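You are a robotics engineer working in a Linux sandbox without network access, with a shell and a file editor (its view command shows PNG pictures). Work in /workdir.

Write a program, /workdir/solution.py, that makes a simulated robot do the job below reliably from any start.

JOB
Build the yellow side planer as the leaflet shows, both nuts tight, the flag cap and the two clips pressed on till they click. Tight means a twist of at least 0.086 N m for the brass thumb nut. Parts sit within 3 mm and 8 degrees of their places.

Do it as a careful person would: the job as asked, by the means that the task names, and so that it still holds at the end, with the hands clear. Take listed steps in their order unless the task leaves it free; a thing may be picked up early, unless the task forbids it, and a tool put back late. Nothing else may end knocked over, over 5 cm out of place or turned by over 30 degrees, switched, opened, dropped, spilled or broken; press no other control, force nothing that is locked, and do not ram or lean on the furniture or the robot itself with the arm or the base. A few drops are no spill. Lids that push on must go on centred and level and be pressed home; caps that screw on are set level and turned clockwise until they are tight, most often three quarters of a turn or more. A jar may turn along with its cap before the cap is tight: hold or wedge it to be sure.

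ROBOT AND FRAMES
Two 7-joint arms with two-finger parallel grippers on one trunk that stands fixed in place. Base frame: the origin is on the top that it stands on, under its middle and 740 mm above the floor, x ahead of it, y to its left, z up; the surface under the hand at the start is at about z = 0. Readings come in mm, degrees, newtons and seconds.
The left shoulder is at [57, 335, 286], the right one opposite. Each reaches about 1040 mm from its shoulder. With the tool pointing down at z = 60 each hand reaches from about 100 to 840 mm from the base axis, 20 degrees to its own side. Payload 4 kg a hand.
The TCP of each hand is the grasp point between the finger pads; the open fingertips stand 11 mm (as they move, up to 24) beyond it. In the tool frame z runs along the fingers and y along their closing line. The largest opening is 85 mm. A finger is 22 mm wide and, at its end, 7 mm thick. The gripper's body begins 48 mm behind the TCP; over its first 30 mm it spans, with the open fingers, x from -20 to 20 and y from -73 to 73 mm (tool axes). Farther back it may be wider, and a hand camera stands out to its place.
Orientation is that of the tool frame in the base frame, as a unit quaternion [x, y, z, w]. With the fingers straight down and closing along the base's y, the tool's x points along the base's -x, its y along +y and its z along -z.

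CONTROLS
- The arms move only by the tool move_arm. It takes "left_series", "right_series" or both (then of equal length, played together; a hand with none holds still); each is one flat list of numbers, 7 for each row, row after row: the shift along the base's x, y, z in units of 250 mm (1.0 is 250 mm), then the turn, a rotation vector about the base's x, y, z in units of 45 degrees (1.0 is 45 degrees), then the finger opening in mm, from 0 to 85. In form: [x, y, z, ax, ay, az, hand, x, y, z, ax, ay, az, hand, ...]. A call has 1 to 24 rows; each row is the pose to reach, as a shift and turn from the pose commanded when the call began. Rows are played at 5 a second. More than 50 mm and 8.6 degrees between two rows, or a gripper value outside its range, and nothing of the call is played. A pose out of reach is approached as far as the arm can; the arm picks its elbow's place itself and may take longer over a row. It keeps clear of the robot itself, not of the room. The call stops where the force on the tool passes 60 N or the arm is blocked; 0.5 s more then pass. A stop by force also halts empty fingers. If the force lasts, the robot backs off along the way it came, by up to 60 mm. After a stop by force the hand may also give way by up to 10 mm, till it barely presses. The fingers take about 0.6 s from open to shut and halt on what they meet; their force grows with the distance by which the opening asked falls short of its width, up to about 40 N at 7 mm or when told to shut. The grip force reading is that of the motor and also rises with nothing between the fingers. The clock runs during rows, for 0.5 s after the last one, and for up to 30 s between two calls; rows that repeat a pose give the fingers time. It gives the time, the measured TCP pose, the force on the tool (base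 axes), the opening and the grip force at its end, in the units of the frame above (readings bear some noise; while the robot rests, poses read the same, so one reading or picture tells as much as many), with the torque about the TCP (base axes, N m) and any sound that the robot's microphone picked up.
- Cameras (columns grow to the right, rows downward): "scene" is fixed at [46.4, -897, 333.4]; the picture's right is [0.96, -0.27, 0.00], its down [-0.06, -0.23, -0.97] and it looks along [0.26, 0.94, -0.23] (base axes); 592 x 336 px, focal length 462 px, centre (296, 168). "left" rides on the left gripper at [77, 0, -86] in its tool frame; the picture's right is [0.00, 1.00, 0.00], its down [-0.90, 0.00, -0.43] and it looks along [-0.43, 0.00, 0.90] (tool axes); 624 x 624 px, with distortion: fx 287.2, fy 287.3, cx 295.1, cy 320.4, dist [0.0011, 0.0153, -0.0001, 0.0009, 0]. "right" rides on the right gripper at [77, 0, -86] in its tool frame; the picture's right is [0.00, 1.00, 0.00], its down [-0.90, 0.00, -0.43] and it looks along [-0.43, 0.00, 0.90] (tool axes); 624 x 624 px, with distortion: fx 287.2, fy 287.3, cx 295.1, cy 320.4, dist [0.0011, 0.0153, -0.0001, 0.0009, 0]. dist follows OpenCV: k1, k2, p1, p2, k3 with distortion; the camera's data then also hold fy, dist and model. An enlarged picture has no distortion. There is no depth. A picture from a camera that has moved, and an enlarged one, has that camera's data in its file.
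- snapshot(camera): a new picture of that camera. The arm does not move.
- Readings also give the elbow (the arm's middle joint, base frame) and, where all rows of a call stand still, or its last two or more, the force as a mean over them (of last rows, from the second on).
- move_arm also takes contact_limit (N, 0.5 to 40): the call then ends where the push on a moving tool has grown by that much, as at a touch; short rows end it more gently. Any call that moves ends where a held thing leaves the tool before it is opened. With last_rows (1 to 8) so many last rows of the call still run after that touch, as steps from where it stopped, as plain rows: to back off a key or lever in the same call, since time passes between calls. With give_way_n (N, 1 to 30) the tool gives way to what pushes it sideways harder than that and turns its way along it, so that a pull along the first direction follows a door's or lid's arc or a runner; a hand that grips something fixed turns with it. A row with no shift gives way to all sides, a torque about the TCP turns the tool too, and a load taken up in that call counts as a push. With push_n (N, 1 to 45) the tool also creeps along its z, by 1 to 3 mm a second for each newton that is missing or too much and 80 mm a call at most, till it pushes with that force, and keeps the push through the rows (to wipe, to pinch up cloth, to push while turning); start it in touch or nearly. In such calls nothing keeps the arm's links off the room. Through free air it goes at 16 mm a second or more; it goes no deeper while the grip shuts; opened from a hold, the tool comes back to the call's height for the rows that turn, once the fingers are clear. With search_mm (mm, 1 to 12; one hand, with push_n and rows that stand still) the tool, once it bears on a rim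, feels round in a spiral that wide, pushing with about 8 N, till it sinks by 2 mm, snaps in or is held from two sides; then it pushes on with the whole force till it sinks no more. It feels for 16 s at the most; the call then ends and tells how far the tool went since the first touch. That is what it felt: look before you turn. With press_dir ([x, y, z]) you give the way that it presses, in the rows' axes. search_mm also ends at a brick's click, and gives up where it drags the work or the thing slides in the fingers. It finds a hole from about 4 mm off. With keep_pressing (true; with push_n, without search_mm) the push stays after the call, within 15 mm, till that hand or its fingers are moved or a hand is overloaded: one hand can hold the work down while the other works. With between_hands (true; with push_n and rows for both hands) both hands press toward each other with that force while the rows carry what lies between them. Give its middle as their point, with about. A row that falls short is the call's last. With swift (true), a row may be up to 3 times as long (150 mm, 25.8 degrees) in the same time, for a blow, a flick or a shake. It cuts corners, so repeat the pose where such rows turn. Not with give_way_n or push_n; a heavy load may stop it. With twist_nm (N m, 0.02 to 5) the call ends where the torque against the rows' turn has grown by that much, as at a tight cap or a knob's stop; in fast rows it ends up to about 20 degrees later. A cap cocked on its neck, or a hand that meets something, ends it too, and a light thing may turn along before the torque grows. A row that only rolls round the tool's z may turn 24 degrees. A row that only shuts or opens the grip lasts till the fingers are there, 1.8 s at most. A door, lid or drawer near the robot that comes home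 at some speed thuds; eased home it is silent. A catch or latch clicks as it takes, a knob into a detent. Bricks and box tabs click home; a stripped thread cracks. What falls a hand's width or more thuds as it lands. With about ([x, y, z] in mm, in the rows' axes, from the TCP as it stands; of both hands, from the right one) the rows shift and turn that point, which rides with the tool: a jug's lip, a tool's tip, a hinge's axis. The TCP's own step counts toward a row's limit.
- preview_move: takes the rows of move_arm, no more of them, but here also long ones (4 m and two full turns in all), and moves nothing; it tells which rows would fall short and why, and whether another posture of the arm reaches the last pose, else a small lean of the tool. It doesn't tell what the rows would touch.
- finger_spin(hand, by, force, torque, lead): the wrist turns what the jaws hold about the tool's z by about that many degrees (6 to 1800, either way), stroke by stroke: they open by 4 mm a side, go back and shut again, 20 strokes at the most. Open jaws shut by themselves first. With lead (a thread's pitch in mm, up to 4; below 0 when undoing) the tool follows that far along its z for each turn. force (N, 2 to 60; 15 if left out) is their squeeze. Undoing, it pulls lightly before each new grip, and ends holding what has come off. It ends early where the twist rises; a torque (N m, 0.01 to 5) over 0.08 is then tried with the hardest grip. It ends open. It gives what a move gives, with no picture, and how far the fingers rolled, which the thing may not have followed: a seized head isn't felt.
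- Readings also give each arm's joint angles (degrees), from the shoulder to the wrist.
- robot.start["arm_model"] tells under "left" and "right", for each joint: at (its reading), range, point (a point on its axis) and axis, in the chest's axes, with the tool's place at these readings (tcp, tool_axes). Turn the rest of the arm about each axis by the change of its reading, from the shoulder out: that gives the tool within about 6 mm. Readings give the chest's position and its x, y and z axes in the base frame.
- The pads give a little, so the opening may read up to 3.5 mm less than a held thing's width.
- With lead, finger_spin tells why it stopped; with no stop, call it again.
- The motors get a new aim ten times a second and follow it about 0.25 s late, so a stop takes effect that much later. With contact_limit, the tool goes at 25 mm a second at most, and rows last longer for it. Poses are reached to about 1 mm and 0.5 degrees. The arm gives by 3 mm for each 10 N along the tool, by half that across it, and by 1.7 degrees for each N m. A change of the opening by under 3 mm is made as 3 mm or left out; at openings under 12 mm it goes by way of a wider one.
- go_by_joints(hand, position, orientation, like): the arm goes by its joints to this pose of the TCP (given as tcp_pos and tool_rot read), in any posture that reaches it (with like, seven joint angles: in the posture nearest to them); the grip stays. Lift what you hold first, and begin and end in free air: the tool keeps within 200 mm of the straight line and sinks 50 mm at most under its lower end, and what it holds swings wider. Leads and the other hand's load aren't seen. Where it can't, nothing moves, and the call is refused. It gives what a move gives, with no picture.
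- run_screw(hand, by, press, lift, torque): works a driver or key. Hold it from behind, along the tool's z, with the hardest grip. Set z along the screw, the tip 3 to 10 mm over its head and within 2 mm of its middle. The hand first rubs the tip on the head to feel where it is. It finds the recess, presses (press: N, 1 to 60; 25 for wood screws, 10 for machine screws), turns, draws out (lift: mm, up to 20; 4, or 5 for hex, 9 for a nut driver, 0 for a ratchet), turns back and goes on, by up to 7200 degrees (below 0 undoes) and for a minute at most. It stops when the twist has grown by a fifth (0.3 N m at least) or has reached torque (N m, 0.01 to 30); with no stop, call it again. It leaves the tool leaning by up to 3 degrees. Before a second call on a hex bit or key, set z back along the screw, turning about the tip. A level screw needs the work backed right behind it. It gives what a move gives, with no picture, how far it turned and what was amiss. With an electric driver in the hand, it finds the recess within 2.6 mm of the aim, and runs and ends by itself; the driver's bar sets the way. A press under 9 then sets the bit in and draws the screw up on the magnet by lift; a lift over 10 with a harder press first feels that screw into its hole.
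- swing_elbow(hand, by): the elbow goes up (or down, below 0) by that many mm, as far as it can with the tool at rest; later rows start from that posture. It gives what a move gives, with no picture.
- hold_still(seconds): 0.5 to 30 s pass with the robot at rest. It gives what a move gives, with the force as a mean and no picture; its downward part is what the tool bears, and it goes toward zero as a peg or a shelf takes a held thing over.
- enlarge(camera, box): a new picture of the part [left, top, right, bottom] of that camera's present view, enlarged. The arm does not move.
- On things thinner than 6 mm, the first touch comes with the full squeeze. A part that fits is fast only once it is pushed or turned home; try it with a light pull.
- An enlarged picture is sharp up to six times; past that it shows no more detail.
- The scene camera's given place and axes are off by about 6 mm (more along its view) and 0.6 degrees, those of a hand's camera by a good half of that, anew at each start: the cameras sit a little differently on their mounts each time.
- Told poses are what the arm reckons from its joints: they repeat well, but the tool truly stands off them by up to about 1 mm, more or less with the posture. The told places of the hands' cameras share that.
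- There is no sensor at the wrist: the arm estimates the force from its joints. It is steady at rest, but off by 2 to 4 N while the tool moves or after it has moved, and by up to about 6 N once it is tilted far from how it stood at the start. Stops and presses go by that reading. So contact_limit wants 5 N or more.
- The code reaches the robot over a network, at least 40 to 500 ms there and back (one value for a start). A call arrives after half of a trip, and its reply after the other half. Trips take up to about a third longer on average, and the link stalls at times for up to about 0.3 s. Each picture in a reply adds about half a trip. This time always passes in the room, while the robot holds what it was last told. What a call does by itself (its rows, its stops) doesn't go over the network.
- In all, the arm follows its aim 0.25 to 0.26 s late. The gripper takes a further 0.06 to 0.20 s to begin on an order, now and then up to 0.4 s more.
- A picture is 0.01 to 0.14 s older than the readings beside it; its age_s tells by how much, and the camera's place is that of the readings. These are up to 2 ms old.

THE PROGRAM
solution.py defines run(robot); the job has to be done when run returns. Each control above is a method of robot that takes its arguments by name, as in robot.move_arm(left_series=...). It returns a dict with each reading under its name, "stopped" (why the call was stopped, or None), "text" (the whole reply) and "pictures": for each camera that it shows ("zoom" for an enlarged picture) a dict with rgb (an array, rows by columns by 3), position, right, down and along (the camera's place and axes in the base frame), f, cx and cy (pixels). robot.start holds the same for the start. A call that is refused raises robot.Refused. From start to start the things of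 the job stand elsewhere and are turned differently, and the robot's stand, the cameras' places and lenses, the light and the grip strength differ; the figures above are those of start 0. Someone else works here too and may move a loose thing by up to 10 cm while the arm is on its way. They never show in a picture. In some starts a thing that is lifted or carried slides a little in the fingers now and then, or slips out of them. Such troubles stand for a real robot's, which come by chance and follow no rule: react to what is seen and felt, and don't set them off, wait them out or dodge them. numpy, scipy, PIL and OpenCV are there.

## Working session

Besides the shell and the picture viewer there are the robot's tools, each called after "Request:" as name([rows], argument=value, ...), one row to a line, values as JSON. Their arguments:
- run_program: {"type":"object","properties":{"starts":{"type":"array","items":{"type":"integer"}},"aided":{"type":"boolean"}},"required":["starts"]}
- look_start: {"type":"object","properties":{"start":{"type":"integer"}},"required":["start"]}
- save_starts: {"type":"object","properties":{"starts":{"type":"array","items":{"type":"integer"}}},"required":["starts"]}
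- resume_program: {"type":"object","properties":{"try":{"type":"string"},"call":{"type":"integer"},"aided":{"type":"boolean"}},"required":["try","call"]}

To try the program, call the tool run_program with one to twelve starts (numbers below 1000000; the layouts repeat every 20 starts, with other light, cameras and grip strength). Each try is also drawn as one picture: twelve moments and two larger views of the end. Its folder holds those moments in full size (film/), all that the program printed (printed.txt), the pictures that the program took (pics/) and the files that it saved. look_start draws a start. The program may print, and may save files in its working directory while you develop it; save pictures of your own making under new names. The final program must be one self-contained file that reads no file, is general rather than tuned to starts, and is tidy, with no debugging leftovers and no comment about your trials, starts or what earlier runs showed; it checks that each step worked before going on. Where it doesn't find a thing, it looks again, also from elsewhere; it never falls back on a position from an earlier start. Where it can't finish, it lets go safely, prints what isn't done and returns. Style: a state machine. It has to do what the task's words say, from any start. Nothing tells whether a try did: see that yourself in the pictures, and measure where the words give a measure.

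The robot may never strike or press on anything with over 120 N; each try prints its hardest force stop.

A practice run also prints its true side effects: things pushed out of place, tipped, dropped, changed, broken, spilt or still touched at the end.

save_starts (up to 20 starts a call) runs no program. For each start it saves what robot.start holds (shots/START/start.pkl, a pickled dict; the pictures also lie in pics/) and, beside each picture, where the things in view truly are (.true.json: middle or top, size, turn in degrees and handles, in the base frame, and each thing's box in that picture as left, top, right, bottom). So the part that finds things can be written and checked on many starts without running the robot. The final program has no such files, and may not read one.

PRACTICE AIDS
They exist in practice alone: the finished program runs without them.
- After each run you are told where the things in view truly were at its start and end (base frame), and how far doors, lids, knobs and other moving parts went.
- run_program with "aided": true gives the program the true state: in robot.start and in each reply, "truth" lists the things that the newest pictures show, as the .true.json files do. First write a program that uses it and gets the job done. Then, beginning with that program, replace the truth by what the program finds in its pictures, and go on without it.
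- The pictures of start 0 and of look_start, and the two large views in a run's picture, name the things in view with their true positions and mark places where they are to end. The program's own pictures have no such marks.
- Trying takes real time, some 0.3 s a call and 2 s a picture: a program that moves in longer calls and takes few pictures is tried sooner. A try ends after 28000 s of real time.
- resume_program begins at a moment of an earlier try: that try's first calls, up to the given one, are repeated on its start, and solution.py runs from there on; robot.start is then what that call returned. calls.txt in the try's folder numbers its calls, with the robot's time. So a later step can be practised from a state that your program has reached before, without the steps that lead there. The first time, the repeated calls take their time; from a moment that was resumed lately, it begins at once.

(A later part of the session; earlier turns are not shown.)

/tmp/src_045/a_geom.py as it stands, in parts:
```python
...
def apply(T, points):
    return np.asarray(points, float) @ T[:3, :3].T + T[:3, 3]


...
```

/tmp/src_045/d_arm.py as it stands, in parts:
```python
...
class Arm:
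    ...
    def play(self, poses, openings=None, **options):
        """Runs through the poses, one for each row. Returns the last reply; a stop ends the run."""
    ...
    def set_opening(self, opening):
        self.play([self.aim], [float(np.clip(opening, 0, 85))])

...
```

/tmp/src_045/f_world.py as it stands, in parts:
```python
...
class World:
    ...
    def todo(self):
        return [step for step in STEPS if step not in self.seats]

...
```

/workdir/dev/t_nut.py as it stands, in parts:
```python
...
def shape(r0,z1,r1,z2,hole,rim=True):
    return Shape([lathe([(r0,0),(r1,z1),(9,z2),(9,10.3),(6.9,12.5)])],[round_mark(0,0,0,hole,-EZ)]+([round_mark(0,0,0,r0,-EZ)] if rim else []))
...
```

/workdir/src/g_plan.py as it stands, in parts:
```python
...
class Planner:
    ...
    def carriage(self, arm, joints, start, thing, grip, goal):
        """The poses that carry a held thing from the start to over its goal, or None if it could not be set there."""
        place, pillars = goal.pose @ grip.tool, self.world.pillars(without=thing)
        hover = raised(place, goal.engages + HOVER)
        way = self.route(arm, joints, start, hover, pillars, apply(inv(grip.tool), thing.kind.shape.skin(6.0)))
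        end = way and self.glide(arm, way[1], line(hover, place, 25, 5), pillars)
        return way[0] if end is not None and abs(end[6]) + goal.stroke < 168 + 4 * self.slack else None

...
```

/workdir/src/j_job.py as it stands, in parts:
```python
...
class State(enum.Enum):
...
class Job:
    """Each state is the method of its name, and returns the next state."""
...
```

Request:
resume_program(try="040_start205", call=384)

```text
start 205: the program ran to its end; ended at 1699 s after 305 calls; force stops 0; side effects: none; picture: runs/047_start205/film.png
truly, at the start (base frame, mm): ballast slug middle [384.0, 283.0, 27.0], turned 97.0 degrees; ballast slug middle [180.0, 300.0, 9.0], turned -161.0 degrees; ballast slug middle [355.0, 204.0, 27.0], turned -2.0 degrees; ballast slug middle [242.0, 319.0, 27.0], turned 128.0 degrees; short foam float middle [151.0, 186.0, 9.0], turned 10.0 degrees; long foam float middle [258.0, 198.0, 27.0], turned -179.0 degrees; planer cover middle [455.0, 255.0, 33.0], turned -90.0 degrees; tow arm middle [479.0, -161.0, 48.0], turned -73.0 degrees; tail bracket middle [494.0, -246.0, 34.0], turned -165.0 degrees; strike flag middle [377.0, -244.0, 31.0], turned -180.0 degrees; red release clip middle [237.0, -49.0, 25.0], turned -130.0 degrees; blue release clip middle [150.0, -337.0, 7.0], turned 162.0 degrees; brass thumb nut middle [448.0, -18.0, 25.0], turned 57.0 degrees; brass thumb nut middle [183.0, -94.0, 7.0], turned -51.0 degrees; flag cap middle [201.0, -247.0, 6.0], turned -35.0 degrees; planer hull middle [330.0, 10.0, 39.0], turned -90.0 degrees
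truly, at the end (base frame, mm): planer cover middle [329.0, 7.0, 47.0], turned -90.0 degrees; tow arm middle [341.0, 56.0, 74.0], turned -88.0 degrees; tail bracket middle [342.0, -83.0, 60.0], turned -89.0 degrees; strike flag middle [390.0, -31.0, 48.0], turned -90.0 degrees; red release clip middle [341.0, 75.0, 116.0], turned 86.0 degrees; blue release clip middle [341.0, -64.0, 88.0], turned -90.0 degrees; brass thumb nut middle [342.0, 37.0, 57.0], turned 42.0 degrees; brass thumb nut middle [342.0, -101.0, 57.0], turned -73.0 degrees; flag cap middle [337.0, -13.0, 60.0], turned -39.0 degrees
TEST: drop at (392.7, -93.7) True
== RAKE None 0s
TEST: drop at (388.5, -64.3) True
TEST: drop at (372.8, -196.0) True
== RAKE None 0s
TEST: drop at (415, -195) True
== RAKE None 0s
== RAKE right c6.7 lean 50 by [ 45.  -77.9] 31s
The planer is built.
calls 688 pics 76 real 1061s cpu 82s
```

```bash
cd /workdir; grep -n "TEST\|== \|base#" runs/047_start205/log.txt | cut -c1-150; awk '/F\[/{ if (match($0,/F\[[^]]*\]/)) { s=substr($0,RSTART+2,RLENGTH-3); n=split(s,a," "); if (a[1]^2+a[2]^2>25) print NR": "substr($0,1,140)}}' runs/047_start205/log.txt
```

```text
1:TEST: drop at (392.7, -93.7) True
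11:   base#392 d[-0.1 -1.5 -0.6 -0.1 -0.1 -0. ] s0.96/0.96 n399
18:== flag[ 360.9 -140.2   22.1] up[-0. -0.  1.] r c3.9 lean 1/0 w4/16 g3.1 VIA [421.5 333.1  18. ] up[0. 0. 1.]  2s
19:== RAKE None 0s
45:== flag[403.1 279.6  22.2] up[0. 0. 1.] l c0.6 lean 0/0 w16/28 g0.2   0s
60:TEST: drop at (388.5, -64.3) True
69:   base#434 d[ 0.2 -1.2 -0.6 -0.1 -0.  -0. ] s0.97/0.97 n398
76:== flag[ 384.2 -119.7   25.5] up[ 0. -0.  1.] r c3.3 lean 3/0 w4/12 g3.1 VIA [421.5 333.1  18. ] up[0. 0. 1.]  1s
102:== flag[403.1 279.6  22.2] up[0. 0. 1.] l c0.6 lean 0/0 w16/28 g0.2   0s
117:TEST: drop at (372.8, -196.0) True
127:   base#477 d[-0.2 -1.4 -0.7 -0.1 -0.  -0. ] s0.97/0.97 n398
134:== flag[ 378.4 -251.2   26.2] up[ 0.  -0.1  1. ] r c3.7 lean 5/0 w4/16 g3.1 VIA [392.3 335.1  18. ] up[0. 0. 1.]  1s
135:== RAKE None 0s
164:== flag[403.1 279.6  22.2] up[0. 0. 1.] l c0.5 lean 0/0 w16/28 g0.2   0s
179:TEST: drop at (415, -195) True
189:   base#523 d[ 0.1 -1.4 -0.6 -0.1 -0.   0. ] s0.97/0.97 n399
196:== flag[ 385.8 -243.2   30.1] up[-0. -0.  1.] r c0.6 lean 1/0 w16/28 g0.2   0s
203:== flag[ 387.9 -243.3   25.4] up[0. 0. 1.] r c3.2 lean 3/0 w4/16 g3.1 VIA [421.5 333.1  18. ] up[0. 0. 1.]  1s
204:== RAKE None 0s
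229:== flag[403.1 279.6  22.2] up[0. 0. 1.] l c0.6 lean 0/0 w16/28 g0.2   0s
248:   base#563 d[-0.1  0.3 -0.8  0.2  0.1  0. ] s0.97/0.97 n295
260:== flag cap[ 200.5 -247.8    6. ] up[-0.  0.  1.] l c2.6 lean 0/0 w14/26 g0.9   1s
276:   base#581 d[ 0.2  0.1 -0.5  0.2  0.2  0. ] s0.97/0.97 n314
294:   base#595 d[ 0.3  0.3 -0.8  0.2  0.1  0. ] s0.98/0.98 n318
297:== red clip[236.3 -49.9  25.6] up[-1.  0. -0.] r c3.8 lean 32/60 w15/27 g0.2   1s
316:   base#610 d[-0.3  0.1 -0.  -0.1  0.1  0.3] s0.97/0.97 n181
338:   base#627 d[-0.3 -3.2 -0.4 -0.1  0.  -0.2] s0.96/0.74 n134
341:== blue clip[ 149.9 -338.1    8.2] up[-1.   0.1 -0. ] r c6.1 lean 44/37 w42/54 g2.2 VIA [422.9 216.7  25.9] up[-1.  0.  0.]  2s
351:== blue clip[ 149.3 -337.9    6.7] up[-1. -0. -0.] r c7.2 lean 44/45 w42/54 g2.9 VIA [415.3 224.3  25.9] up[-1.  0.  0.]  17s
352:== RAKE right c6.7 lean 50 by [ 45.  -77.9] 31s
369:   base#647 d[-0.6 -2.  -0.5 -0.1 -0.  -0.5] s0.96/0.96 n389
376:== blue clip[ 150.  -367.4    7.5] up[-1. -0. -0.] r c6.6 lean 38/53 w15/33 g0.2   2s
393:   base#665 d[-0.8 -1.3 -1.6  0.   0.1 -0.2] s0.95/0.95 n185
410:   base#678 d[ 0.  -0.9 -1.3  0.1  0.1 -0.2] s0.94/0.94 n212
417:   base#683 d[ 0.3  0.9 -0.9 -0.1 -0.   0.2] s0.94/0.94 n342
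287:   #589 t1459 move_a3 l  p[332.9  -8.9  83.9] F[-5.   4.  23.7] M[0.21, 0.07, 0.16] w13.6 g42.8  
288:   #590 t1460 move_a3 l  p[332.9  -8.9  83.8] F[-4.2  4.3 27.1] M[0.26, 0.03, 0.16] w13.6 g42.7  
289:   #591 t1461 move_a3 l  p[332.7  -8.8  82.5] F[-5.   4.9 29. ] M[0.24, -0.05, 0.16] w13.6 g42.3  heard: snap
333:   #623 t1527 move_a3 r  p[318.   77.1 121. ] F[-4.3 -3.5 24. ] M[0.28, -0.32, 0.52] w14.9 g42.8  heard: snap
```

```bash
cd /workdir; grep -n "def play" -A42 src/d_arm.py | head -60; cat > dev/exp16.py <<'EOF'
# dev: lets parts go during their carriage, to exercise the recovery
_rng16 = np.random.default_rng(int(time.time() * 1000) % 2 ** 31); _done16 = collections.Counter()
_carry16 = Job.carry
def _carry(self):
    plan = self.plan; step = self.world.todo[0]
    if _rng16.random() > (0.75, 0.25, 0.0)[min(2, _done16[step])]: return _carry16(self)
    arm, grip = plan.arm, self.grip
    way = self.router.carriage(arm, arm.joints, arm.aim, plan.thing, grip, plan.goal)
    if not way: return _carry16(self)
    _done16[step] += 1
    k = int(min(len(way) - 1, _rng16.choice([0, 1, 2, 3, 4, 5, 6, 8]))); wide = grip.width + 6
    rows = way[:k + 2]
    try: arm.play(rows + [rows[-1]] * 2, [arm.opening] * k + [wide] * (len(rows) + 2 - k))
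    except Setback: pass
    arm.aim = arm.tool; arm.set_opening(wide)
    print(f"TEST: let go of the {plan.thing.kind.name} after {k} rows at {apply(arm.tool @ self.held, plan.thing.kind.shape.middle).round()}")
    return State.RECOVER
Job.carry = _carry
EOF
sed -i 's/if re.match(r.\[A-Z_\]+: |Not done|The planer|\\w\*Error|== NO|== RAKE., l): print(l\[:160\])/if re.match(r"[A-Z_]+: |Not done|The planer|\\w*Error", l) and not l.startswith("TEST"): print(l[:70])/' dev/dbg2.py; grep -n "re.match" dev/dbg2.py; python3 dev/build.py debug dbg2 exp16
```

```text
150:    def play(self, poses, openings=None, **options):
151-        """Runs through the poses, one for each row. Returns the last reply; a stop ends the run."""
152-        openings = [self.opening] * len(poses) if openings is None else openings
153-        for first in range(0, len(poses), 24):
154-            chunk, widths = poses[first:first + 24], openings[first:first + 24]
155-            rows = [np.r_[step_between(self.aim, goal) / (250, 250, 250, 45, 45, 45), width] for goal, width in zip(chunk, widths)]
156-            reply = self.link.call("move_arm", **{f"{self.name}_series": np.ravel(rows).tolist()}, **options)
157-            self.aim, self.opening = chunk[-1], widths[-1]
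158-            if reply["stopped"] or options.keys() & {"push_n", "give_way_n"} or "out of reach" in reply["text"]:
159-                self.aim = self.tool
160-            if reply["stopped"]:
161-                break
162-        return reply
163-
164-    def move(self, *goals, step=30.0):
165-        """Goes through the goals in straight lines, in free air."""
166-        poses = [self.aim]
167-        for goal in goals:
168-            poses += line(poses[-1], goal, step, 6.0)
169-        self.follow(poses[1:])
170-
171-    def follow(self, poses):
172-        """Runs through the poses, in free air."""
173-        self.check(poses[-1], self.play(poses))
174-
175-    def feel(self, goal, force, step=3.0):
176-        """Goes straight toward the goal till it meets that force. Tells whether it did."""
177-        start, change = self.aim, step_between(self.aim, goal)
178-        reply = self.play(line(start, goal, step, 2.0), contact_limit=force)
179-        if "on the row's line" in reply["text"]:
180-            self.aim = nudged(start, change * (step_between(start, self.tool)[:3] @ change[:3]) / (change[:3] @ change[:3]))
181-        return bool(reply["stopped"])
182-
183-    def search(self):
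184-        """Feels round, from a rim that a held part bears on, till the part sinks."""
185-        if not self.play([self.aim], push_n=12, search_mm=4, press_dir=[0, 0, -1])["stopped"]:
186-            self.go_by_joints(self.tool, self.joints)       # takes the load off
187-
188-    def stir(self, force):
189-        """Moves in a small level circle, bearing down a little, so that a held part slips off an edge."""
190-        start = self.aim
191-        self.play([shift(*point) @ start for point in np.vstack([ring(0, 0, -1, 1.6, 12), -EZ])], contact_limit=force)
192-        self.play([start])
101:        if re.match(r"[A-Z_]+: |Not done|The planer|\w*Error", l) and not l.startswith("TEST"): print(l[:70])
2779 lines
```

Request:
run_program(starts=[224,225,226,227,228,229,230,231,232,233,234,235])

```text
start 224: the program ran to its end; ended at 2914 s after 1104 calls; force stops 0; side effects: none; picture: runs/048_start224/film.png
truly, at the start (base frame, mm): ballast slug middle [168.0, 150.0, 9.0], turned -2.0 degrees; ballast slug middle [273.0, 238.0, 27.0], turned 59.0 degrees; ballast slug middle [211.0, 276.0, 27.0], turned -62.0 degrees; ballast slug middle [152.0, 217.0, 9.0], turned -84.0 degrees; short foam float middle [335.0, 300.0, 27.0], turned -90.0 degrees; long foam float middle [335.0, 180.0, 27.0], turned -90.0 degrees; planer cover middle [455.0, 205.0, 33.0], turned -90.0 degrees; tow arm middle [321.0, -199.0, 48.0], turned -4.0 degrees; tail bracket middle [315.0, -346.0, 34.0], turned -60.0 degrees; strike flag middle [376.0, -294.0, 31.0], turned -180.0 degrees; red release clip middle [178.0, -275.0, 7.0], turned 137.0 degrees; blue release clip middle [192.0, -380.0, 16.0], turned -117.0 degrees; brass thumb nut middle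 [400.0, 11.0, 25.0], turned -171.0 degrees; brass thumb nut middle [224.0, -164.0, 25.0], turned -176.0 degrees; flag cap middle [245.0, -196.0, 24.0], turned -54.0 degrees; planer hull middle [330.0, -40.0, 39.0], turned -90.0 degrees
truly, at the end (base frame, mm): short foam float middle [344.0, 25.0, 31.0], turned 89.0 degrees; long foam float middle [342.0, -78.0, 31.0], turned -91.0 degrees; planer cover middle [330.0, -39.0, 47.0], turned -91.0 degrees; tow arm middle [344.0, 9.0, 74.0], turned -92.0 degrees; tail bracket middle [342.0, -130.0, 60.0], turned -91.0 degrees; strike flag middle [391.0, -79.0, 48.0], turned -91.0 degrees; red release clip middle [345.0, 28.0, 116.0], turned -91.0 degrees; blue release clip middle [342.0, -112.0, 88.0], turned 90.0 degrees; brass thumb nut middle [342.0, -148.0, 57.0], turned 158.0 degrees; brass thumb nut middle [343.0, -10.0, 57.0], turned 157.0 degrees
GRASP: the fingers did not shut on the slug
GRASP: the left arm was stopped: stopped in row 4 (left hand): the hel
GRASP: the left arm was stopped: stopped in row 4 (left hand): the hel
GRASP: the left arm was stopped: stopped in row 4 (left hand): the hel
GRASP: the left arm was stopped: stopped in row 4 (left hand): the hel
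GRASP: the left arm was stopped: stopped in row 4 (left hand): the hel
GRASP: the left arm was stopped: stopped in row 3 (left hand): the hel
GRASP: the fingers did not shut on the tail bracket
The planer is built.
calls 1104 pics 363 real 5673s cpu 359s

start 225: the program ran to its end; ended at 2045 s after 742 calls; force stops 0; side effects: none; picture: runs/048_start225/film.png
truly, at the start (base frame, mm): ballast slug middle [384.0, 283.0, 27.0], turned 97.0 degrees; ballast slug middle [180.0, 300.0, 9.0], turned -161.0 degrees; ballast slug middle [355.0, 204.0, 27.0], turned -2.0 degrees; ballast slug middle [242.0, 319.0, 27.0], turned 128.0 degrees; short foam float middle [151.0, 186.0, 9.0], turned 10.0 degrees; long foam float middle [258.0, 198.0, 27.0], turned -179.0 degrees; planer cover middle [455.0, 255.0, 33.0], turned -90.0 degrees; tow arm middle [479.0, -161.0, 48.0], turned -73.0 degrees; tail bracket middle [494.0, -246.0, 34.0], turned -165.0 degrees; strike flag middle [377.0, -244.0, 31.0], turned -180.0 degrees; red release clip middle [237.0, -49.0, 25.0], turned -130.0 degrees; blue release clip middle [150.0, -337.0, 7.0], turned 162.0 degrees; brass thumb nut middle [448.0, -18.0, 25.0], turned 57.0 degrees; brass thumb nut middle [183.0, -94.0, 7.0], turned -51.0 degrees; flag cap middle [201.0, -247.0, 6.0], turned -35.0 degrees; planer leaflet middle [632.0, 2.0, 133.0], turned -88.0 degrees
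truly, at the end (base frame, mm): ballast slug middle [298.0, -29.0, 31.0], turned 89.0 degrees; ballast slug middle [297.0, -79.0, 31.0], turned -9.0 degrees; ballast slug middle [299.0, 21.0, 31.0], turned 131.0 degrees; long foam float middle [342.0, -27.0, 31.0], turned -91.0 degrees; planer cover middle [330.0, 11.0, 47.0], turned -91.0 degrees; tow arm middle [344.0, 59.0, 74.0], turned -92.0 degrees; tail bracket middle [341.0, -80.0, 60.0], turned -92.0 degrees; strike flag middle [316.0, -215.0, 20.0], turned -32.0 degrees; red release clip middle [237.0, -49.0, 25.0], turned -130.0 degrees; blue release clip middle [150.0, -337.0, 7.0], turned 162.0 degrees; brass thumb nut middle [341.0, -98.0, 57.0], turned -16.0 degrees; brass thumb nut middle [343.0, 40.0, 57.0], turned -128.0 degrees; flag cap middle [201.0, -247.0, 6.0], turned -35.0 degrees
GRASP: the fingers did not shut on the slug
Not done: flag, flag cap, red clip, blue clip
calls 742 pics 230 real 4407s cpu 246s

start 226: the program ran to its end; ended at 3199 s after 996 calls; force stops 0; side effects: none; picture: runs/048_start226/film.png
truly, at the start (base frame, mm): ballast slug middle [380.0, 139.0, 27.0], turned 95.0 degrees; ballast slug middle [177.0, 100.0, 9.0], turned -95.0 degrees; ballast slug middle [237.0, 138.0, 27.0], turned -166.0 degrees; ballast slug middle [316.0, 236.0, 27.0], turned -167.0 degrees; short foam float middle [171.0, 163.0, 9.0], turned 51.0 degrees; long foam float middle [335.0, 130.0, 27.0], turned -90.0 degrees; planer cover middle [455.0, 155.0, 33.0], turned -90.0 degrees; tow arm middle [452.0, -104.0, 48.0], turned -13.0 degrees; tail bracket middle [441.0, -397.0, 34.0], turned 62.0 degrees; strike flag middle [377.0, -344.0, 31.0],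 turned -180.0 degrees; red release clip middle [193.0, -249.0, 8.0], turned -117.0 degrees; blue release clip middle [291.0, -399.0, 25.0], turned 73.0 degrees; brass thumb nut middle [470.0, -241.0, 25.0], turned 72.0 degrees; brass thumb nut middle [177.0, -200.0, 7.0], turned 90.0 degrees; flag cap middle [151.0, -316.0, 6.0], turned -149.0 degrees; planer leaflet middle [625.0, -90.0, 133.0], turned -90.0 degrees
truly, at the end (base frame, mm): ballast slug middle [298.0, -81.0, 31.0], turned 83.0 degrees; ballast slug middle [299.0, -181.0, 31.0], turned -100.0 degrees; ballast slug middle [299.0, -131.0, 31.0], turned -165.0 degrees; ballast slug middle [347.0, 135.0, 45.0], turned -150.0 degrees; short foam float middle [171.0, 163.0, 9.0], turned 51.0 degrees; long foam float middle [335.0, 131.0, 27.0], turned -90.0 degrees; planer cover middle [455.0, 155.0, 33.0], turned -90.0 degrees; tow arm middle [452.0, -104.0, 48.0], turned -13.0 degrees; tail bracket middle [441.0, -397.0, 34.0], turned 62.0 degrees; strike flag middle [377.0, -344.0, 31.0], turned -180.0 degrees; red release clip middle [193.0, -249.0, 8.0], turned -117.0 degrees; blue release clip middle [291.0, -399.0, 25.0], turned 73.0 degrees; brass thumb nut middle [470.0, -241.0, 25.0], turned 72.0 degrees; brass thumb nut middle [177.0, -200.0, 7.0], turned 90.0 degrees; flag cap middle [151.0, -316.0, 6.0], turned -149.0 degrees
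CHOOSE: no slug is to be seen
CHOOSE: no slug is to be seen
CHOOSE: no slug is to be seen
CHOOSE: no slug is to be seen
CHOOSE: no slug is to be seen
CHOOSE: no slug is to be seen
CHOOSE: no slug is to be seen
CHOOSE: no slug is to be seen
CHOOSE: no slug is to be seen
CHOOSE: no slug is to be seen
CHOOSE: no slug is to be seen
Not done: slug, long foam float, short foam float, cover, tow arm, tai
calls 996 pics 630 real 5710s cpu 857s

start 227: the program ran to its end; ended at 3165 s after 762 calls; force stops 0; side effects: none; picture: runs/048_start227/film.png
truly, at the start (base frame, mm): ballast slug middle [291.0, 239.0, 27.0], turned -79.0 degrees; ballast slug middle [340.0, 195.0, 27.0], turned 29.0 degrees; ballast slug middle [218.0, 271.0, 27.0], turned -70.0 degrees; ballast slug middle [166.0, 181.0, 9.0], turned -9.0 degrees; short foam float middle [172.0, 343.0, 9.0], turned -144.0 degrees; long foam float middle [333.0, 335.0, 27.0], turned 103.0 degrees; planer cover middle [455.0, 255.0, 33.0], turned -90.0 degrees; tow arm middle [425.0, -44.0, 48.0], turned 56.0 degrees; tail bracket middle [499.0, -284.0, 34.0], turned -17.0 degrees; strike flag middle [377.0, -244.0, 31.0], turned -180.0 degrees; red release clip middle [168.0, -31.0, 7.0], turned 112.0 degrees; blue release clip middle [288.0, -330.0, 25.0], turned -81.0 degrees; brass thumb nut middle [492.0, -129.0, 25.0], turned -7.0 degrees; brass thumb nut middle [173.0, 87.0, 7.0], turned 119.0 degrees; flag cap middle [214.0, -10.0, 24.0], turned -63.0 degrees; planer leaflet middle [636.0, -6.0, 133.0], turned -90.0 degrees
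truly, at the end (base frame, mm): ballast slug middle [299.0, -29.0, 31.0], turned -84.0 degrees; ballast slug middle [329.0, 68.0, 30.0], turned 94.0 degrees; ballast slug middle [299.0, 22.0, 31.0], turned -64.0 degrees; ballast slug middle [299.0, -78.0, 31.0], turned -16.0 degrees; short foam float middle [172.0, 343.0, 9.0], turned -144.0 degrees; long foam float middle [333.0, 335.0, 27.0], turned 103.0 degrees; planer cover middle [455.0, 255.0, 33.0], turned -90.0 degrees; tow arm middle [425.0, -44.0, 48.0], turned 56.0 degrees; tail bracket middle [499.0, -284.0, 34.0], turned -17.0 degrees; strike flag middle [377.0, -244.0, 31.0], turned -180.0 degrees; red release clip middle [168.0, -31.0, 7.0], turned 112.0 degrees; blue release clip middle [288.0, -330.0, 25.0], turned -81.0 degrees; brass thumb nut middle [492.0, -129.0, 25.0], turned -7.0 degrees; brass thumb nut middle [173.0, 87.0, 7.0], turned 119.0 degrees; flag cap middle [214.0, -10.0, 24.0], turned -63.0 degrees
GRASP: the left arm was stopped: stopped in row 4 (left hand): the hel
CHOOSE: the slug lies where no hand can take it
CHOOSE: the slug lies where no hand can take it
CHOOSE: the slug lies where no hand can take it
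CHOOSE: the slug lies where no hand can take it
CHOOSE: the slug lies where no hand can take it
CHOOSE: the slug lies where no hand can take it
CHOOSE: the slug lies where no hand can take it
CHOOSE: the slug lies where no hand can take it
CHOOSE: the slug lies where no hand can take it
CHOOSE: the slug lies where no hand can take it
CHOOSE: the slug lies where no hand can take it
Not done: slug, long foam float, short foam float, cover, tow arm, tai
calls 762 pics 451 real 6394s cpu 1331s

start 228: the program ran to its end; ended at 3058 s after 1090 calls; force stops 0; side effects: none; picture: runs/048_start228/film.png
truly, at the start (base frame, mm): ballast slug middle [277.0, 286.0, 27.0], turned -90.0 degrees; ballast slug middle [173.0, 262.0, 9.0], turned -23.0 degrees; ballast slug middle [152.0, 202.0, 9.0], turned 142.0 degrees; ballast slug middle [223.0, 281.0, 27.0], turned 178.0 degrees; short foam float middle [335.0, 300.0, 27.0], turned -90.0 degrees; long foam float middle [335.0, 180.0, 27.0], turned -90.0 degrees; planer cover middle [455.0, 205.0, 33.0], turned -90.0 degrees; tow arm middle [414.0, -159.0, 48.0], turned 98.0 degrees; tail bracket middle [298.0, -414.0, 34.0], turned 129.0 degrees; strike flag middle [377.0, -294.0, 31.0], turned -180.0 degrees; red release clip middle [251.0, -254.0, 25.0], turned -35.0 degrees; blue release clip middle [160.0, -380.0, 8.0], turned 131.0 degrees; brass thumb nut middle [325.0, -220.0, 25.0], turned -90.0 degrees; brass thumb nut middle [173.0, -204.0, 7.0], turned -178.0 degrees; flag cap middle [236.0, 22.0, 24.0], turned -148.0 degrees; planer leaflet middle [637.0, -63.0, 133.0], turned -91.0 degrees
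truly, at the end (base frame, mm): ballast slug middle [298.0, -129.0, 31.0], turned -103.0 degrees; ballast slug middle [299.0, -79.0, 31.0], turned 178.0 degrees; short foam float middle [343.0, 26.0, 31.0], turned -90.0 degrees; long foam float middle [343.0, -77.0, 31.0], turned -90.0 degrees; planer cover middle [330.0, -40.0, 47.0], turned -91.0 degrees; tow arm middle [344.0, 9.0, 74.0], turned -92.0 degrees; tail bracket middle [342.0, -130.0, 60.0], turned -91.0 degrees; strike flag middle [391.0, -79.0, 48.0], turned -91.0 degrees; red release clip middle [345.0, 29.0, 116.0], turned -92.0 degrees; blue release clip middle [343.0, -111.0, 88.0], turned 89.0 degrees; brass thumb nut middle [343.0, -10.0, 57.0], turned -134.0 degrees; brass thumb nut middle [342.0, -148.0, 57.0], turned 169.0 degrees; flag cap middle [338.0, -60.0, 60.0], turned 128.0 degrees
The planer is built.
calls 1090 pics 413 real 5945s cpu 394s

start 229: the program ran to its end; ended at 3785 s after 1287 calls; force stops 0; side effects: none; picture: runs/048_start229/film.png
truly, at the start (base frame, mm): ballast slug middle [151.0, 306.0, 9.0], turned 55.0 degrees; ballast slug middle [188.0, 233.0, 9.0], turned -23.0 degrees; ballast slug middle [319.0, 186.0, 27.0], turned -43.0 degrees; ballast slug middle [214.0, 349.0, 27.0], turned -80.0 degrees; short foam float middle [335.0, 350.0, 27.0], turned -90.0 degrees; long foam float middle [335.0, 259.0, 27.0], turned -172.0 degrees; planer cover middle [455.0, 255.0, 33.0], turned -90.0 degrees; tow arm middle [489.0, -211.0, 48.0], turned -94.0 degrees; tail bracket middle [445.0, -328.0, 34.0], turned -146.0 degrees; strike flag middle [377.0, -244.0, 31.0], turned -180.0 degrees; red release clip middle [173.0,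 -1.0, 7.0], turned 19.0 degrees; blue release clip middle [221.0, -319.0, 25.0], turned -115.0 degrees; brass thumb nut middle [398.0, 19.0, 25.0], turned -5.0 degrees; brass thumb nut middle [166.0, -141.0, 7.0], turned 169.0 degrees; flag cap middle [183.0, 86.0, 6.0], turned 111.0 degrees; planer hull middle [330.0, 10.0, 39.0], turned -90.0 degrees
truly, at the end (base frame, mm): ballast slug middle [300.0, 71.0, 31.0], turned 92.0 degrees; ballast slug middle [299.0, 21.0, 31.0], turned 28.0 degrees; ballast slug middle [297.0, -79.0, 31.0], turned -80.0 degrees; short foam float middle [344.0, 75.0, 31.0], turned -91.0 degrees; long foam float middle [342.0, -27.0, 31.0], turned -91.0 degrees; planer cover middle [330.0, 11.0, 47.0], turned -91.0 degrees; tow arm middle [344.0, 59.0, 74.0], turned -94.0 degrees; tail bracket middle [341.0, -80.0, 60.0], turned -91.0 degrees; strike flag middle [377.0, -244.0, 31.0], turned -180.0 degrees; red release clip middle [173.0, -1.0, 7.0], turned 19.0 degrees; blue release clip middle [221.0, -319.0, 25.0], turned -115.0 degrees; brass thumb nut middle [343.0, 40.0, 57.0], turned -169.0 degrees; brass thumb nut middle [-7.0, -65.0, 9.0], turned -110.0 degrees; flag cap middle [183.0, 86.0, 6.0], turned 111.0 degrees
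GRASP: the fingers did not shut on the slug
CARRY: the right arm was stopped: stopped in row 5 (right hand): the h
CARRY: the left arm was stopped: stopped in row 6 (left hand): the hel
CARRY: the left arm was stopped: stopped in row 12 (left hand): the he
APPROACH: the thumb nut is not where it was seen
APPROACH: the thumb nut is not where it was seen
CHOOSE: the thumb nut lies where no hand can take it
CHOOSE: the thumb nut lies where no hand can take it
APPROACH: the thumb nut is not where it was seen
APPROACH: the thumb nut is not where it was seen
APPROACH: the thumb nut is not where it was seen
CHOOSE: the thumb nut lies where no hand can take it
Not done: thumb nut, flag, flag cap, red clip, blue clip
calls 1287 pics 544 real 7031s cpu 842s

start 230: the program ran to its end; ended at 3388 s after 1000 calls; force stops 0; side effects: none; picture: runs/048_start230/film.png
truly, at the start (base frame, mm): ballast slug middle [193.0, 242.0, 9.0], turned 179.0 degrees; ballast slug middle [201.0, 349.0, 9.0], turned -37.0 degrees; ballast slug middle [236.0, 338.0, 27.0], turned -180.0 degrees; ballast slug middle [201.0, 286.0, 9.0], turned 171.0 degrees; short foam float middle [306.0, 331.0, 27.0], turned 9.0 degrees; long foam float middle [321.0, 233.0, 27.0], turned -90.0 degrees; planer cover middle [450.0, 287.0, 33.0], turned 84.0 degrees; tow arm middle [487.0, 41.0, 48.0], turned 88.0 degrees; tail bracket middle [309.0, -314.0, 34.0], turned 81.0 degrees; strike flag middle [376.0, -244.0, 31.0], turned -180.0 degrees; red release clip middle [259.0, -56.0, 25.0], turned 140.0 degrees; blue release clip middle [199.0, -363.0, 8.0], turned -102.0 degrees; brass thumb nut middle [443.0, -76.0, 25.0], turned -27.0 degrees; brass thumb nut middle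 [261.0, -93.0, 25.0], turned -96.0 degrees; flag cap middle [182.0, -262.0, 6.0], turned 73.0 degrees; planer hull middle [330.0, 10.0, 39.0], turned -90.0 degrees
truly, at the end (base frame, mm): ballast slug middle [298.0, -79.0, 31.0], turned -172.0 degrees; ballast slug middle [300.0, 71.0, 31.0], turned 16.0 degrees; ballast slug middle [299.0, 21.0, 31.0], turned 91.0 degrees; ballast slug middle [299.0, -29.0, 31.0], turned -176.0 degrees; short foam float middle [344.0, 75.0, 31.0], turned 89.0 degrees; long foam float middle [343.0, -27.0, 31.0], turned -91.0 degrees; planer cover middle [331.0, 11.0, 47.0], turned -91.0 degrees; tow arm middle [345.0, 59.0, 74.0], turned -93.0 degrees; tail bracket middle [343.0, -80.0, 60.0], turned -92.0 degrees; strike flag middle [377.0, -244.0, 31.0], turned -180.0 degrees; red release clip middle [259.0, -56.0, 25.0], turned 140.0 degrees; blue release clip middle [199.0, -363.0, 8.0], turned -102.0 degrees; brass thumb nut middle [344.0, 41.0, 57.0], turned -109.0 degrees; flag cap middle [182.0, -262.0, 6.0], turned 73.0 degrees
GRASP: the fingers did not shut on the slug
CHOOSE: the thumb nut lies where no hand can take it
APPROACH: the thumb nut is not where it was seen
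CHOOSE: the thumb nut lies where no hand can take it
APPROACH: the thumb nut is not where it was seen
APPROACH: the thumb nut is not where it was seen
APPROACH: the thumb nut is not where it was seen
APPROACH: the thumb nut is not where it was seen
Not done: thumb nut, flag, flag cap, red clip, blue clip
calls 1000 pics 402 real 6055s cpu 644s

start 231: the program ran to its end; ended at 2728 s after 942 calls; force stops 0; side effects: none; picture: runs/048_start231/film.png
truly, at the start (base frame, mm): ballast slug middle [198.0, 252.0, 9.0], turned 57.0 degrees; ballast slug middle [388.0, 284.0, 27.0], turned 21.0 degrees; ballast slug middle [174.0, 313.0, 9.0], turned 39.0 degrees; ballast slug middle [263.0, 285.0, 27.0], turned 69.0 degrees; short foam float middle [318.0, 342.0, 27.0], turned -173.0 degrees; long foam float middle [335.0, 230.0, 27.0], turned -90.0 degrees; planer cover middle [455.0, 255.0, 33.0], turned -90.0 degrees; tow arm middle [461.0, -181.0, 48.0], turned 26.0 degrees; tail bracket middle [504.0, -315.0, 34.0], turned 39.0 degrees; strike flag middle [377.0, -244.0, 31.0], turned -180.0 degrees; red release clip middle [240.0, -72.0, 25.0], turned 90.0 degrees; blue release clip middle [186.0, -329.0, 7.0], turned -139.0 degrees; brass thumb nut middle [459.0, 103.0, 25.0], turned 156.0 degrees; brass thumb nut middle [173.0, -197.0, 7.0], turned 65.0 degrees; flag cap middle [220.0, -226.0, 24.0], turned -122.0 degrees; planer hull middle [330.0, 10.0, 39.0], turned -90.0 degrees
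truly, at the end (base frame, mm): ballast slug middle [298.0, 71.0, 31.0], turned 63.0 degrees; ballast slug middle [299.0, -79.0, 31.0], turned 25.0 degrees; ballast slug middle [299.0, -29.0, 31.0], turned 83.0 degrees; short foam float middle [342.0, 76.0, 31.0], turned -90.0 degrees; long foam float middle [343.0, -26.0, 31.0], turned -89.0 degrees; planer cover middle [330.0, 11.0, 47.0], turned -90.0 degrees; tow arm middle [343.0, 60.0, 74.0], turned -91.0 degrees; tail bracket middle [343.0, -79.0, 60.0], turned -90.0 degrees; strike flag middle [391.0, -28.0, 48.0], turned -90.0 degrees; red release clip middle [344.0, 79.0, 116.0], turned -90.0 degrees; blue release clip middle [343.0, -61.0, 88.0], turned -90.0 degrees; brass thumb nut middle [344.0, -97.0, 57.0], turned -12.0 degrees; brass thumb nut middle [343.0, 41.0, 57.0], turned 30.0 degrees
GRASP: the fingers did not shut on the long foam float
The planer is built.
calls 942 pics 322 real 5690s cpu 334s

start 232: the program ran to its end; ended at 3695 s after 908 calls; force stops 0; side effects: none; picture: runs/048_start232/film.png
truly, at the start (base frame, mm): ballast slug middle [331.0, 290.0, 27.0], turned 162.0 degrees; short foam float middle [104.0, 212.0, 9.0], turned -16.0 degrees; long foam float middle [285.0, 180.0, 27.0], turned -90.0 degrees; planer cover middle [405.0, 205.0, 33.0], turned -90.0 degrees; tow arm middle [407.0, -176.0, 48.0], turned 43.0 degrees; tail bracket middle [486.0, -406.0, 25.0], turned 1.0 degrees; strike flag middle [326.0, -294.0, 31.0], turned -180.0 degrees; red release clip middle [216.0, -253.0, 25.0], turned -10.0 degrees; blue release clip middle [142.0, -378.0, 7.0], turned 150.0 degrees; brass thumb nut middle [351.0, 51.0, 25.0],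 turned -148.0 degrees; planer leaflet middle [586.0, -60.0, 133.0], turned -90.0 degrees; planer hull middle [280.0, -40.0, 39.0], turned -90.0 degrees; planer project board middle [310.0, -40.0, 14.0], turned -90.0 degrees
truly, at the end (base frame, mm): ballast slug middle [250.0, -31.0, 31.0], turned -125.0 degrees; short foam float middle [94.0, 196.0, 9.0], turned -36.0 degrees; long foam float middle [285.0, 180.0, 27.0], turned -90.0 degrees; planer cover middle [388.0, 237.0, 33.0], turned -90.0 degrees; tow arm middle [407.0, -176.0, 48.0], turned 43.0 degrees; tail bracket middle [486.0, -406.0, 24.0], turned 0.0 degrees; strike flag middle [326.0, -294.0, 31.0], turned -180.0 degrees; red release clip middle [216.0, -254.0, 25.0], turned -10.0 degrees; blue release clip middle [142.0, -378.0, 7.0], turned 150.0 degrees; brass thumb nut middle [351.0, 51.0, 25.0], turned -148.0 degrees; brass thumb nut middle [104.0, -171.0, 7.0], turned -139.0 degrees; flag cap middle [138.0, -215.0, 6.0], turned 50.0 degrees
RELEASE: the slug is caught above its seat; it is taken anew
CHOOSE: the slug lies where no hand can take it
CHOOSE: the slug lies where no hand can take it
CHOOSE: the slug lies where no hand can take it
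CHOOSE: the slug lies where no hand can take it
CHOOSE: the slug lies where no hand can take it
CHOOSE: the slug lies where no hand can take it
CHOOSE: the slug lies where no hand can take it
CHOOSE: the slug lies where no hand can take it
CHOOSE: no slug is to be seen
CHOOSE: no slug is to be seen
CHOOSE: no slug is to be seen
Not done: slug, long foam float, short foam float, cover, tow arm, tai
calls 908 pics 477 real 11654s cpu 6038s

start 233: the program ran to its end; ended at 3141 s after 738 calls; force stops 0; side effects: none; picture: runs/048_start233/film.png
truly, at the start (base frame, mm): ballast slug middle [387.0, 203.0, 27.0], turned 172.0 degrees; ballast slug middle [153.0, 143.0, 9.0], turned -141.0 degrees; ballast slug middle [188.0, 189.0, 9.0], turned -147.0 degrees; ballast slug middle [259.0, 229.0, 27.0], turned 150.0 degrees; short foam float middle [235.0, 294.0, 27.0], turned 88.0 degrees; long foam float middle [333.0, 140.0, 27.0], turned -3.0 degrees; planer cover middle [455.0, 205.0, 33.0], turned -90.0 degrees; tow arm middle [479.0, -44.0, 48.0], turned -116.0 degrees; tail bracket middle [463.0, -307.0, 34.0], turned 141.0 degrees; strike flag middle [377.0, -294.0, 31.0], turned -180.0 degrees; red release clip middle [171.0, -245.0, 7.0], turned -64.0 degrees; blue release clip middle [185.0, -378.0, 7.0], turned 162.0 degrees; brass thumb nut middle [478.0, -118.0, 25.0], turned -56.0 degrees; brass thumb nut middle [158.0, -188.0, 7.0], turned 75.0 degrees; flag cap middle [235.0, -4.0, 24.0], turned 174.0 degrees; planer leaflet middle [624.0, -70.0, 133.0], turned -90.0 degrees
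truly, at the end (base frame, mm): ballast slug middle [349.0, -125.0, 29.0], turned -112.0 degrees; ballast slug middle [299.0, -130.0, 31.0], turned -139.0 degrees; ballast slug middle [299.0, -80.0, 31.0], turned -140.0 degrees; ballast slug middle [299.0, -30.0, 31.0], turned 42.0 degrees; short foam float middle [235.0, 294.0, 27.0], turned 88.0 degrees; long foam float middle [339.0, 109.0, 27.0], turned 22.0 degrees; planer cover middle [458.0, 206.0, 33.0], turned -88.0 degrees; tow arm middle [479.0, -44.0, 48.0], turned -116.0 degrees; tail bracket middle [463.0, -307.0, 34.0], turned 141.0 degrees; strike flag middle [377.0, -294.0, 31.0], turned -180.0 degrees; red release clip middle [171.0, -245.0, 7.0], turned -64.0 degrees; blue release clip middle [185.0, -378.0, 7.0], turned 162.0 degrees; brass thumb nut middle [478.0, -118.0, 25.0], turned -56.0 degrees; brass thumb nut middle [158.0, -188.0, 7.0], turned 75.0 degrees; flag cap middle [235.0, -4.0, 24.0], turned 174.0 degrees
CHOOSE: the slug lies where no hand can take it
CHOOSE: the slug lies where no hand can take it
CHOOSE: the slug lies where no hand can take it
CHOOSE: the slug lies where no hand can take it
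CHOOSE: the slug lies where no hand can take it
CHOOSE: the slug lies where no hand can take it
CHOOSE: the slug lies where no hand can take it
CHOOSE: the slug lies where no hand can take it
CHOOSE: the slug lies where no hand can take it
CHOOSE: the slug lies where no hand can take it
Not done: slug, long foam float, short foam float, cover, tow arm, tai
calls 738 pics 375 real 6030s cpu 1165s

start 234: the program ran to its end; ended at 4174 s after 1259 calls; force stops 0; side effects: none; picture: runs/048_start234/film.png
truly, at the start (base frame, mm): ballast slug middle [192.0, 292.0, 9.0], turned 140.0 degrees; ballast slug middle [201.0, 190.0, 9.0], turned 79.0 degrees; ballast slug middle [155.0, 285.0, 9.0], turned -94.0 degrees; ballast slug middle [164.0, 233.0, 9.0], turned 23.0 degrees; short foam float middle [223.0, 243.0, 27.0], turned 86.0 degrees; long foam float middle [318.0, 178.0, 27.0], turned 93.0 degrees; planer cover middle [455.0, 205.0, 33.0], turned -90.0 degrees; tow arm middle [416.0, 19.0, 48.0], turned 99.0 degrees; tail bracket middle [346.0, -382.0, 34.0], turned -177.0 degrees; strike flag middle [377.0, -294.0, 31.0], turned -180.0 degrees; red release clip middle [187.0, -208.0, 8.0], turned -108.0 degrees; blue release clip middle [185.0, -371.0, 7.0], turned 97.0 degrees; brass thumb nut middle [404.0, -107.0, 25.0], turned 91.0 degrees; brass thumb nut middle [231.0, -307.0, 25.0], turned -27.0 degrees; flag cap middle [157.0, -199.0, 6.0], turned -75.0 degrees; planer leaflet middle [628.0, -52.0, 133.0], turned -90.0 degrees
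truly, at the end (base frame, mm): ballast slug middle [298.0, 20.0, 31.0], turned -162.0 degrees; ballast slug middle [299.0, -31.0, 31.0], turned 61.0 degrees; ballast slug middle [300.0, -81.0, 31.0], turned -85.0 degrees; ballast slug middle [301.0, -130.0, 31.0], turned 32.0 degrees; short foam float middle [343.0, 25.0, 31.0], turned -179.0 degrees; long foam float middle [344.0, -77.0, 31.0], turned 91.0 degrees; planer cover middle [331.0, -40.0, 47.0], turned -90.0 degrees; tow arm middle [343.0, 9.0, 74.0], turned -90.0 degrees; tail bracket middle [345.0, -130.0, 60.0], turned -91.0 degrees; strike flag middle [377.0, -294.0, 31.0], turned -180.0 degrees; red release clip middle [187.0, -208.0, 8.0], turned -108.0 degrees; blue release clip middle [185.0, -371.0, 7.0], turned 97.0 degrees; brass thumb nut middle [385.0, -71.0, 25.0], turned 70.0 degrees; brass thumb nut middle [343.0, -10.0, 57.0], turned -35.0 degrees; flag cap middle [157.0, -199.0, 6.0], turned -75.0 degrees
RELEASE: the slug is caught above its seat; it is taken anew
GRASP: the fingers did not shut on the slug
GRASP: the right arm was stopped: stopped in row 4 (right hand): the h
CHOOSE: no tow arm is to be seen
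CARRY: the left arm was stopped: stopped in row 14 (left hand): the he
CHOOSE: the thumb nut lies where no hand can take it
CHOOSE: the thumb nut lies where no hand can take it
CHOOSE: the thumb nut lies where no hand can take it
APPROACH: the thumb nut is not where it was seen
APPROACH: the thumb nut is not where it was seen
APPROACH: the thumb nut is not where it was seen
CHOOSE: the thumb nut lies where no hand can take it
CHOOSE: the thumb nut lies where no hand can take it
APPROACH: the thumb nut is not where it was seen
CHOOSE: the thumb nut lies where no hand can take it
Not done: thumb nut, flag, flag cap, red clip, blue clip
calls 1259 pics 534 real 7619s cpu 1158s

start 235: the program ran to its end; ended at 2724 s after 965 calls; force stops 0; side effects: none; picture: runs/048_start235/film.png
truly, at the start (base frame, mm): ballast slug middle [176.0, 277.0, 7.0], turned 89.0 degrees; ballast slug middle [389.0, 199.0, 27.0], turned 11.0 degrees; ballast slug middle [182.0, 345.0, 9.0], turned 175.0 degrees; ballast slug middle [336.0, 189.0, 27.0], turned -44.0 degrees; short foam float middle [269.0, 341.0, 27.0], turned 178.0 degrees; long foam float middle [164.0, 202.0, 19.0], turned -180.0 degrees; planer cover middle [455.0, 255.0, 33.0], turned -90.0 degrees; tow arm middle [414.0, -148.0, 48.0], turned 166.0 degrees; tail bracket middle [493.0, -359.0, 34.0], turned -13.0 degrees; strike flag middle [376.0, -244.0, 31.0], turned -180.0 degrees; red release clip middle [316.0, -238.0, 25.0], turned -62.0 degrees; blue release clip middle [269.0, -303.0, 25.0], turned 23.0 degrees; brass thumb nut middle [491.0, -87.0, 25.0], turned -112.0 degrees; brass thumb nut middle [259.0, -17.0, 25.0], turned -85.0 degrees; flag cap middle [177.0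, -78.0, 7.0], turned -85.0 degrees; planer hull middle [330.0, 10.0, 39.0], turned -90.0 degrees
truly, at the end (base frame, mm): ballast slug middle [300.0, -31.0, 31.0], turned 19.0 degrees; ballast slug middle [300.0, -80.0, 31.0], turned -39.0 degrees; short foam float middle [343.0, 75.0, 31.0], turned -89.0 degrees; planer cover middle [330.0, 9.0, 47.0], turned -90.0 degrees; tow arm middle [343.0, 58.0, 74.0], turned -90.0 degrees; tail bracket middle [567.0, -426.0, 7.0], turned 63.0 degrees; strike flag middle [376.0, -244.0, 31.0], turned -180.0 degrees; red release clip middle [316.0, -238.0, 25.0], turned -62.0 degrees; blue release clip middle [269.0, -303.0, 25.0], turned 23.0 degrees; brass thumb nut middle [491.0, -87.0, 25.0], turned -112.0 degrees; brass thumb nut middle [259.0, -17.0, 25.0], turned -85.0 degrees
APPROACH: the slug is not where it was seen
GRASP: the left arm was stopped: stopped in row 4 (left hand): the hel
GRASP: the left arm was stopped: stopped in row 4 (left hand): the hel
GRASP: the left arm was stopped: stopped in row 4 (left hand): the hel
GRASP: the left arm was stopped: stopped in row 4 (left hand): the hel
GRASP: the left arm was stopped: stopped in row 4 (left hand): the hel
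GRASP: the left arm was stopped: stopped in row 4 (left hand): the hel
GRASP: the fingers met something on their way down to the tail bracket
CHOOSE: the tail bracket lies where no hand can take it
Not done: tail bracket, thumb nut, thumb nut, flag, flag cap, red clip
calls 965 pics 380 real 5392s cpu 651s
```

```bash
cd /workdir; for s in 225 226 227 229 230 232 233 234 235; do echo "--- $s"; n=$(grep -n "TEST" runs/048_start$s/log.txt | tail -1 | cut -d: -f1); grep -c TEST runs/048_start$s/log.txt; tail -n +$n runs/048_start$s/log.txt | grep "TEST\|^== \|^[A-Z_]*: " | cut -c1-135 | head -9; done
```

```text
--- 225
12
TEST: let go of the flag after 6 rows at [ 386. -206.  102.]
== flag[ 270.6 -288.2   21.8] up[-0.  0.  1.] l c1.5 lean 0/0 w16/28 g0.2   0s
== flag[ 321.7 -218.5   20.9] up[-0.  0.  1.] r c2.2 lean 1/0 w16/21 g1.2 VIA [459.2 246.5  18. ] up[0. 0. 1.]  1s
== RAKE None 0s
== flag[ 269.8 -289.2   21.5] up[-0.  0.  1.] l c1.6 lean 1/0 w16/28 g0.2   0s
== flag[ 321.5 -218.3   21.1] up[-0.  0.  1.] r c2.1 lean 1/0 w16/21 g1.2 VIA [459.2 246.5  18. ] up[0. 0. 1.]  1s
== RAKE None 0s
== flag[ 270.  -289.1   21.5] up[-0.  0.  1.] l c1.6 lean 1/0 w16/28 g0.2   0s
== flag[ 321.4 -218.5   21. ] up[-0.  0.  1.] r c2.2 lean 1/0 w16/21 g1.2 VIA [459.2 246.5  18. ] up[0. 0. 1.]  1s
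--- 226
4
TEST: let go of the slug after 6 rows at [350.  97.  76.]
== slug[386.7  -1.4  27. ] up[0. 0. 1.] r c0.6 lean 0/0 w15/23 g0.0   1s
== slug[385.3  -1.4  27. ] up[-0.  0.  1.] l c0.7 lean 0/0 w15/27 g0.6   1s
CHOOSE: no slug is to be seen
CHOOSE: no slug is to be seen
CHOOSE: no slug is to be seen
CHOOSE: no slug is to be seen
CHOOSE: no slug is to be seen
CHOOSE: no slug is to be seen
--- 227
2
TEST: let go of the slug after 3 rows at [294. 141.  57.]
== slug[293.1 178.   27. ] up[-0. -0.  1.] l c0.2 lean 0/0 w15/27 g0.0   21s
== slug[219.3 271.9  27. ] up[ 0. -0.  1.] r c0.8 lean 0/0 w15/27 g0.0   17s
== NO PLAN slug 33s
== RAKE None 0s
== NO PLAN slug 35s
CHOOSE: the slug lies where no hand can take it
== NO PLAN slug 35s
== RAKE None 0s
--- 229
15
TEST: let go of the thumb nut after 3 rows at [389. 102. 122.]
== thumb nut[392.7 108.2  24.3] up[-0.  0.  1.] l c0.5 lean 0/0 w18/30 g0.2   1s
== thumb nut[ 317.6 -126.8   35.3] up[-1.   0.  -0.3] l c3.6 lean 26/48 w18/30 g0.0 VIA [451.5 237.8  22.5] up[-0.5  0.   0.8]  4s
APPROACH: the thumb nut is not where it was seen
== thumb nut[275.7  -9.8  34.9] up[-1.   0.  -0.1] l c3.5 lean 17/48 w18/30 g0.6 VIA [451.5 237.8  22.5] up[-0.5  0.   0.8]  2s
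APPROACH: the thumb nut is not where it was seen
== thumb nut[275.7 -10.   35.4] up[-1.   0.  -0.1] l c3.3 lean 16/48 w18/36 g0.6 VIA [451.5 232.1  22.5] up[-0.5  0.   0.8]  2s
== NO PLAN thumb nut 20s
== RAKE None 0s
--- 230
9
TEST: let go of the thumb nut after 0 rows at [260. -94.  82.]
== NO PLAN thumb nut 41s
== RAKE None 3s
== NO PLAN thumb nut 42s
CHOOSE: the thumb nut lies where no hand can take it
== thumb nut[ 391.8 -187.5   32.3] up[ 0.  0. -1.] r c1.2 lean 10/10 w18/30 g0.2 VIA [449.  234.4  30.5] up[-0.  0. -1.]  4s
APPROACH: the thumb nut is not where it was seen
== NO PLAN thumb nut 40s
== RAKE None 3s
--- 232
5
TEST: let go of the slug after 6 rows at [ 97. 155.  65.]
CHOOSE: no slug is to be seen
CHOOSE: no slug is to be seen
CHOOSE: no slug is to be seen
--- 233
3
TEST: let go of the slug after 3 rows at [295. 158.  76.]
== slug[328.8 142.5  25.4] up[-1.  0. -0.] l c1.8 lean 0/0 w15/27 g1.6 VIA [ 464.8 -229.1   25.4] up[-1.  0.  0.] skew 27s
== RAKE right c1.4 lean 0 by [-90.   0.] 4s
== slug[286.8 130.1  25.4] up[-1. -0. -0.] r c3.0 lean 20/54 w15/23 g0.0 VIA [ 466.  -222.2   19.8] up[-0.3  0.   1. ]  13s
== slug[ 464.7 -220.1   27. ] up[0. 0. 1.] r c0.1 lean 0/0 w15/27 g0.0   14s
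== NO PLAN slug 25s
== RAKE None 0s
== NO PLAN slug 24s
CHOOSE: the slug lies where no hand can take it
--- 234
9
TEST: let go of the thumb nut after 6 rows at [378. -57.  82.]
== thumb nut[ 231.9 -307.4   24.3] up[-0.  0.  1.] l c1.3 lean 0/0 w18/30 g0.2   2s
== NO PLAN thumb nut 45s
== RAKE None 5s
== NO PLAN thumb nut 43s
CHOOSE: the thumb nut lies where no hand can take it
== NO PLAN thumb nut 48s
== RAKE None 5s
== NO PLAN thumb nut 43s
--- 235
7
TEST: let go of the tail bracket after 1 rows at [ 490. -351.   91.]
== NO PLAN tail bracket 10s
== RAKE right c1.1 lean 10 by [ 77.9 -45. ] 2s
== NO PLAN tail bracket 10s
== RAKE right c1.2 lean 0 by [ 86.9 -23.3] 2s
== NO PLAN tail bracket 10s
== RAKE right c1.3 lean 10 by [ 77.9 -45. ] 2s
== NO PLAN tail bracket 10s
== RAKE right c1.1 lean 10 by [ 77.9 -45. ] 1s
```

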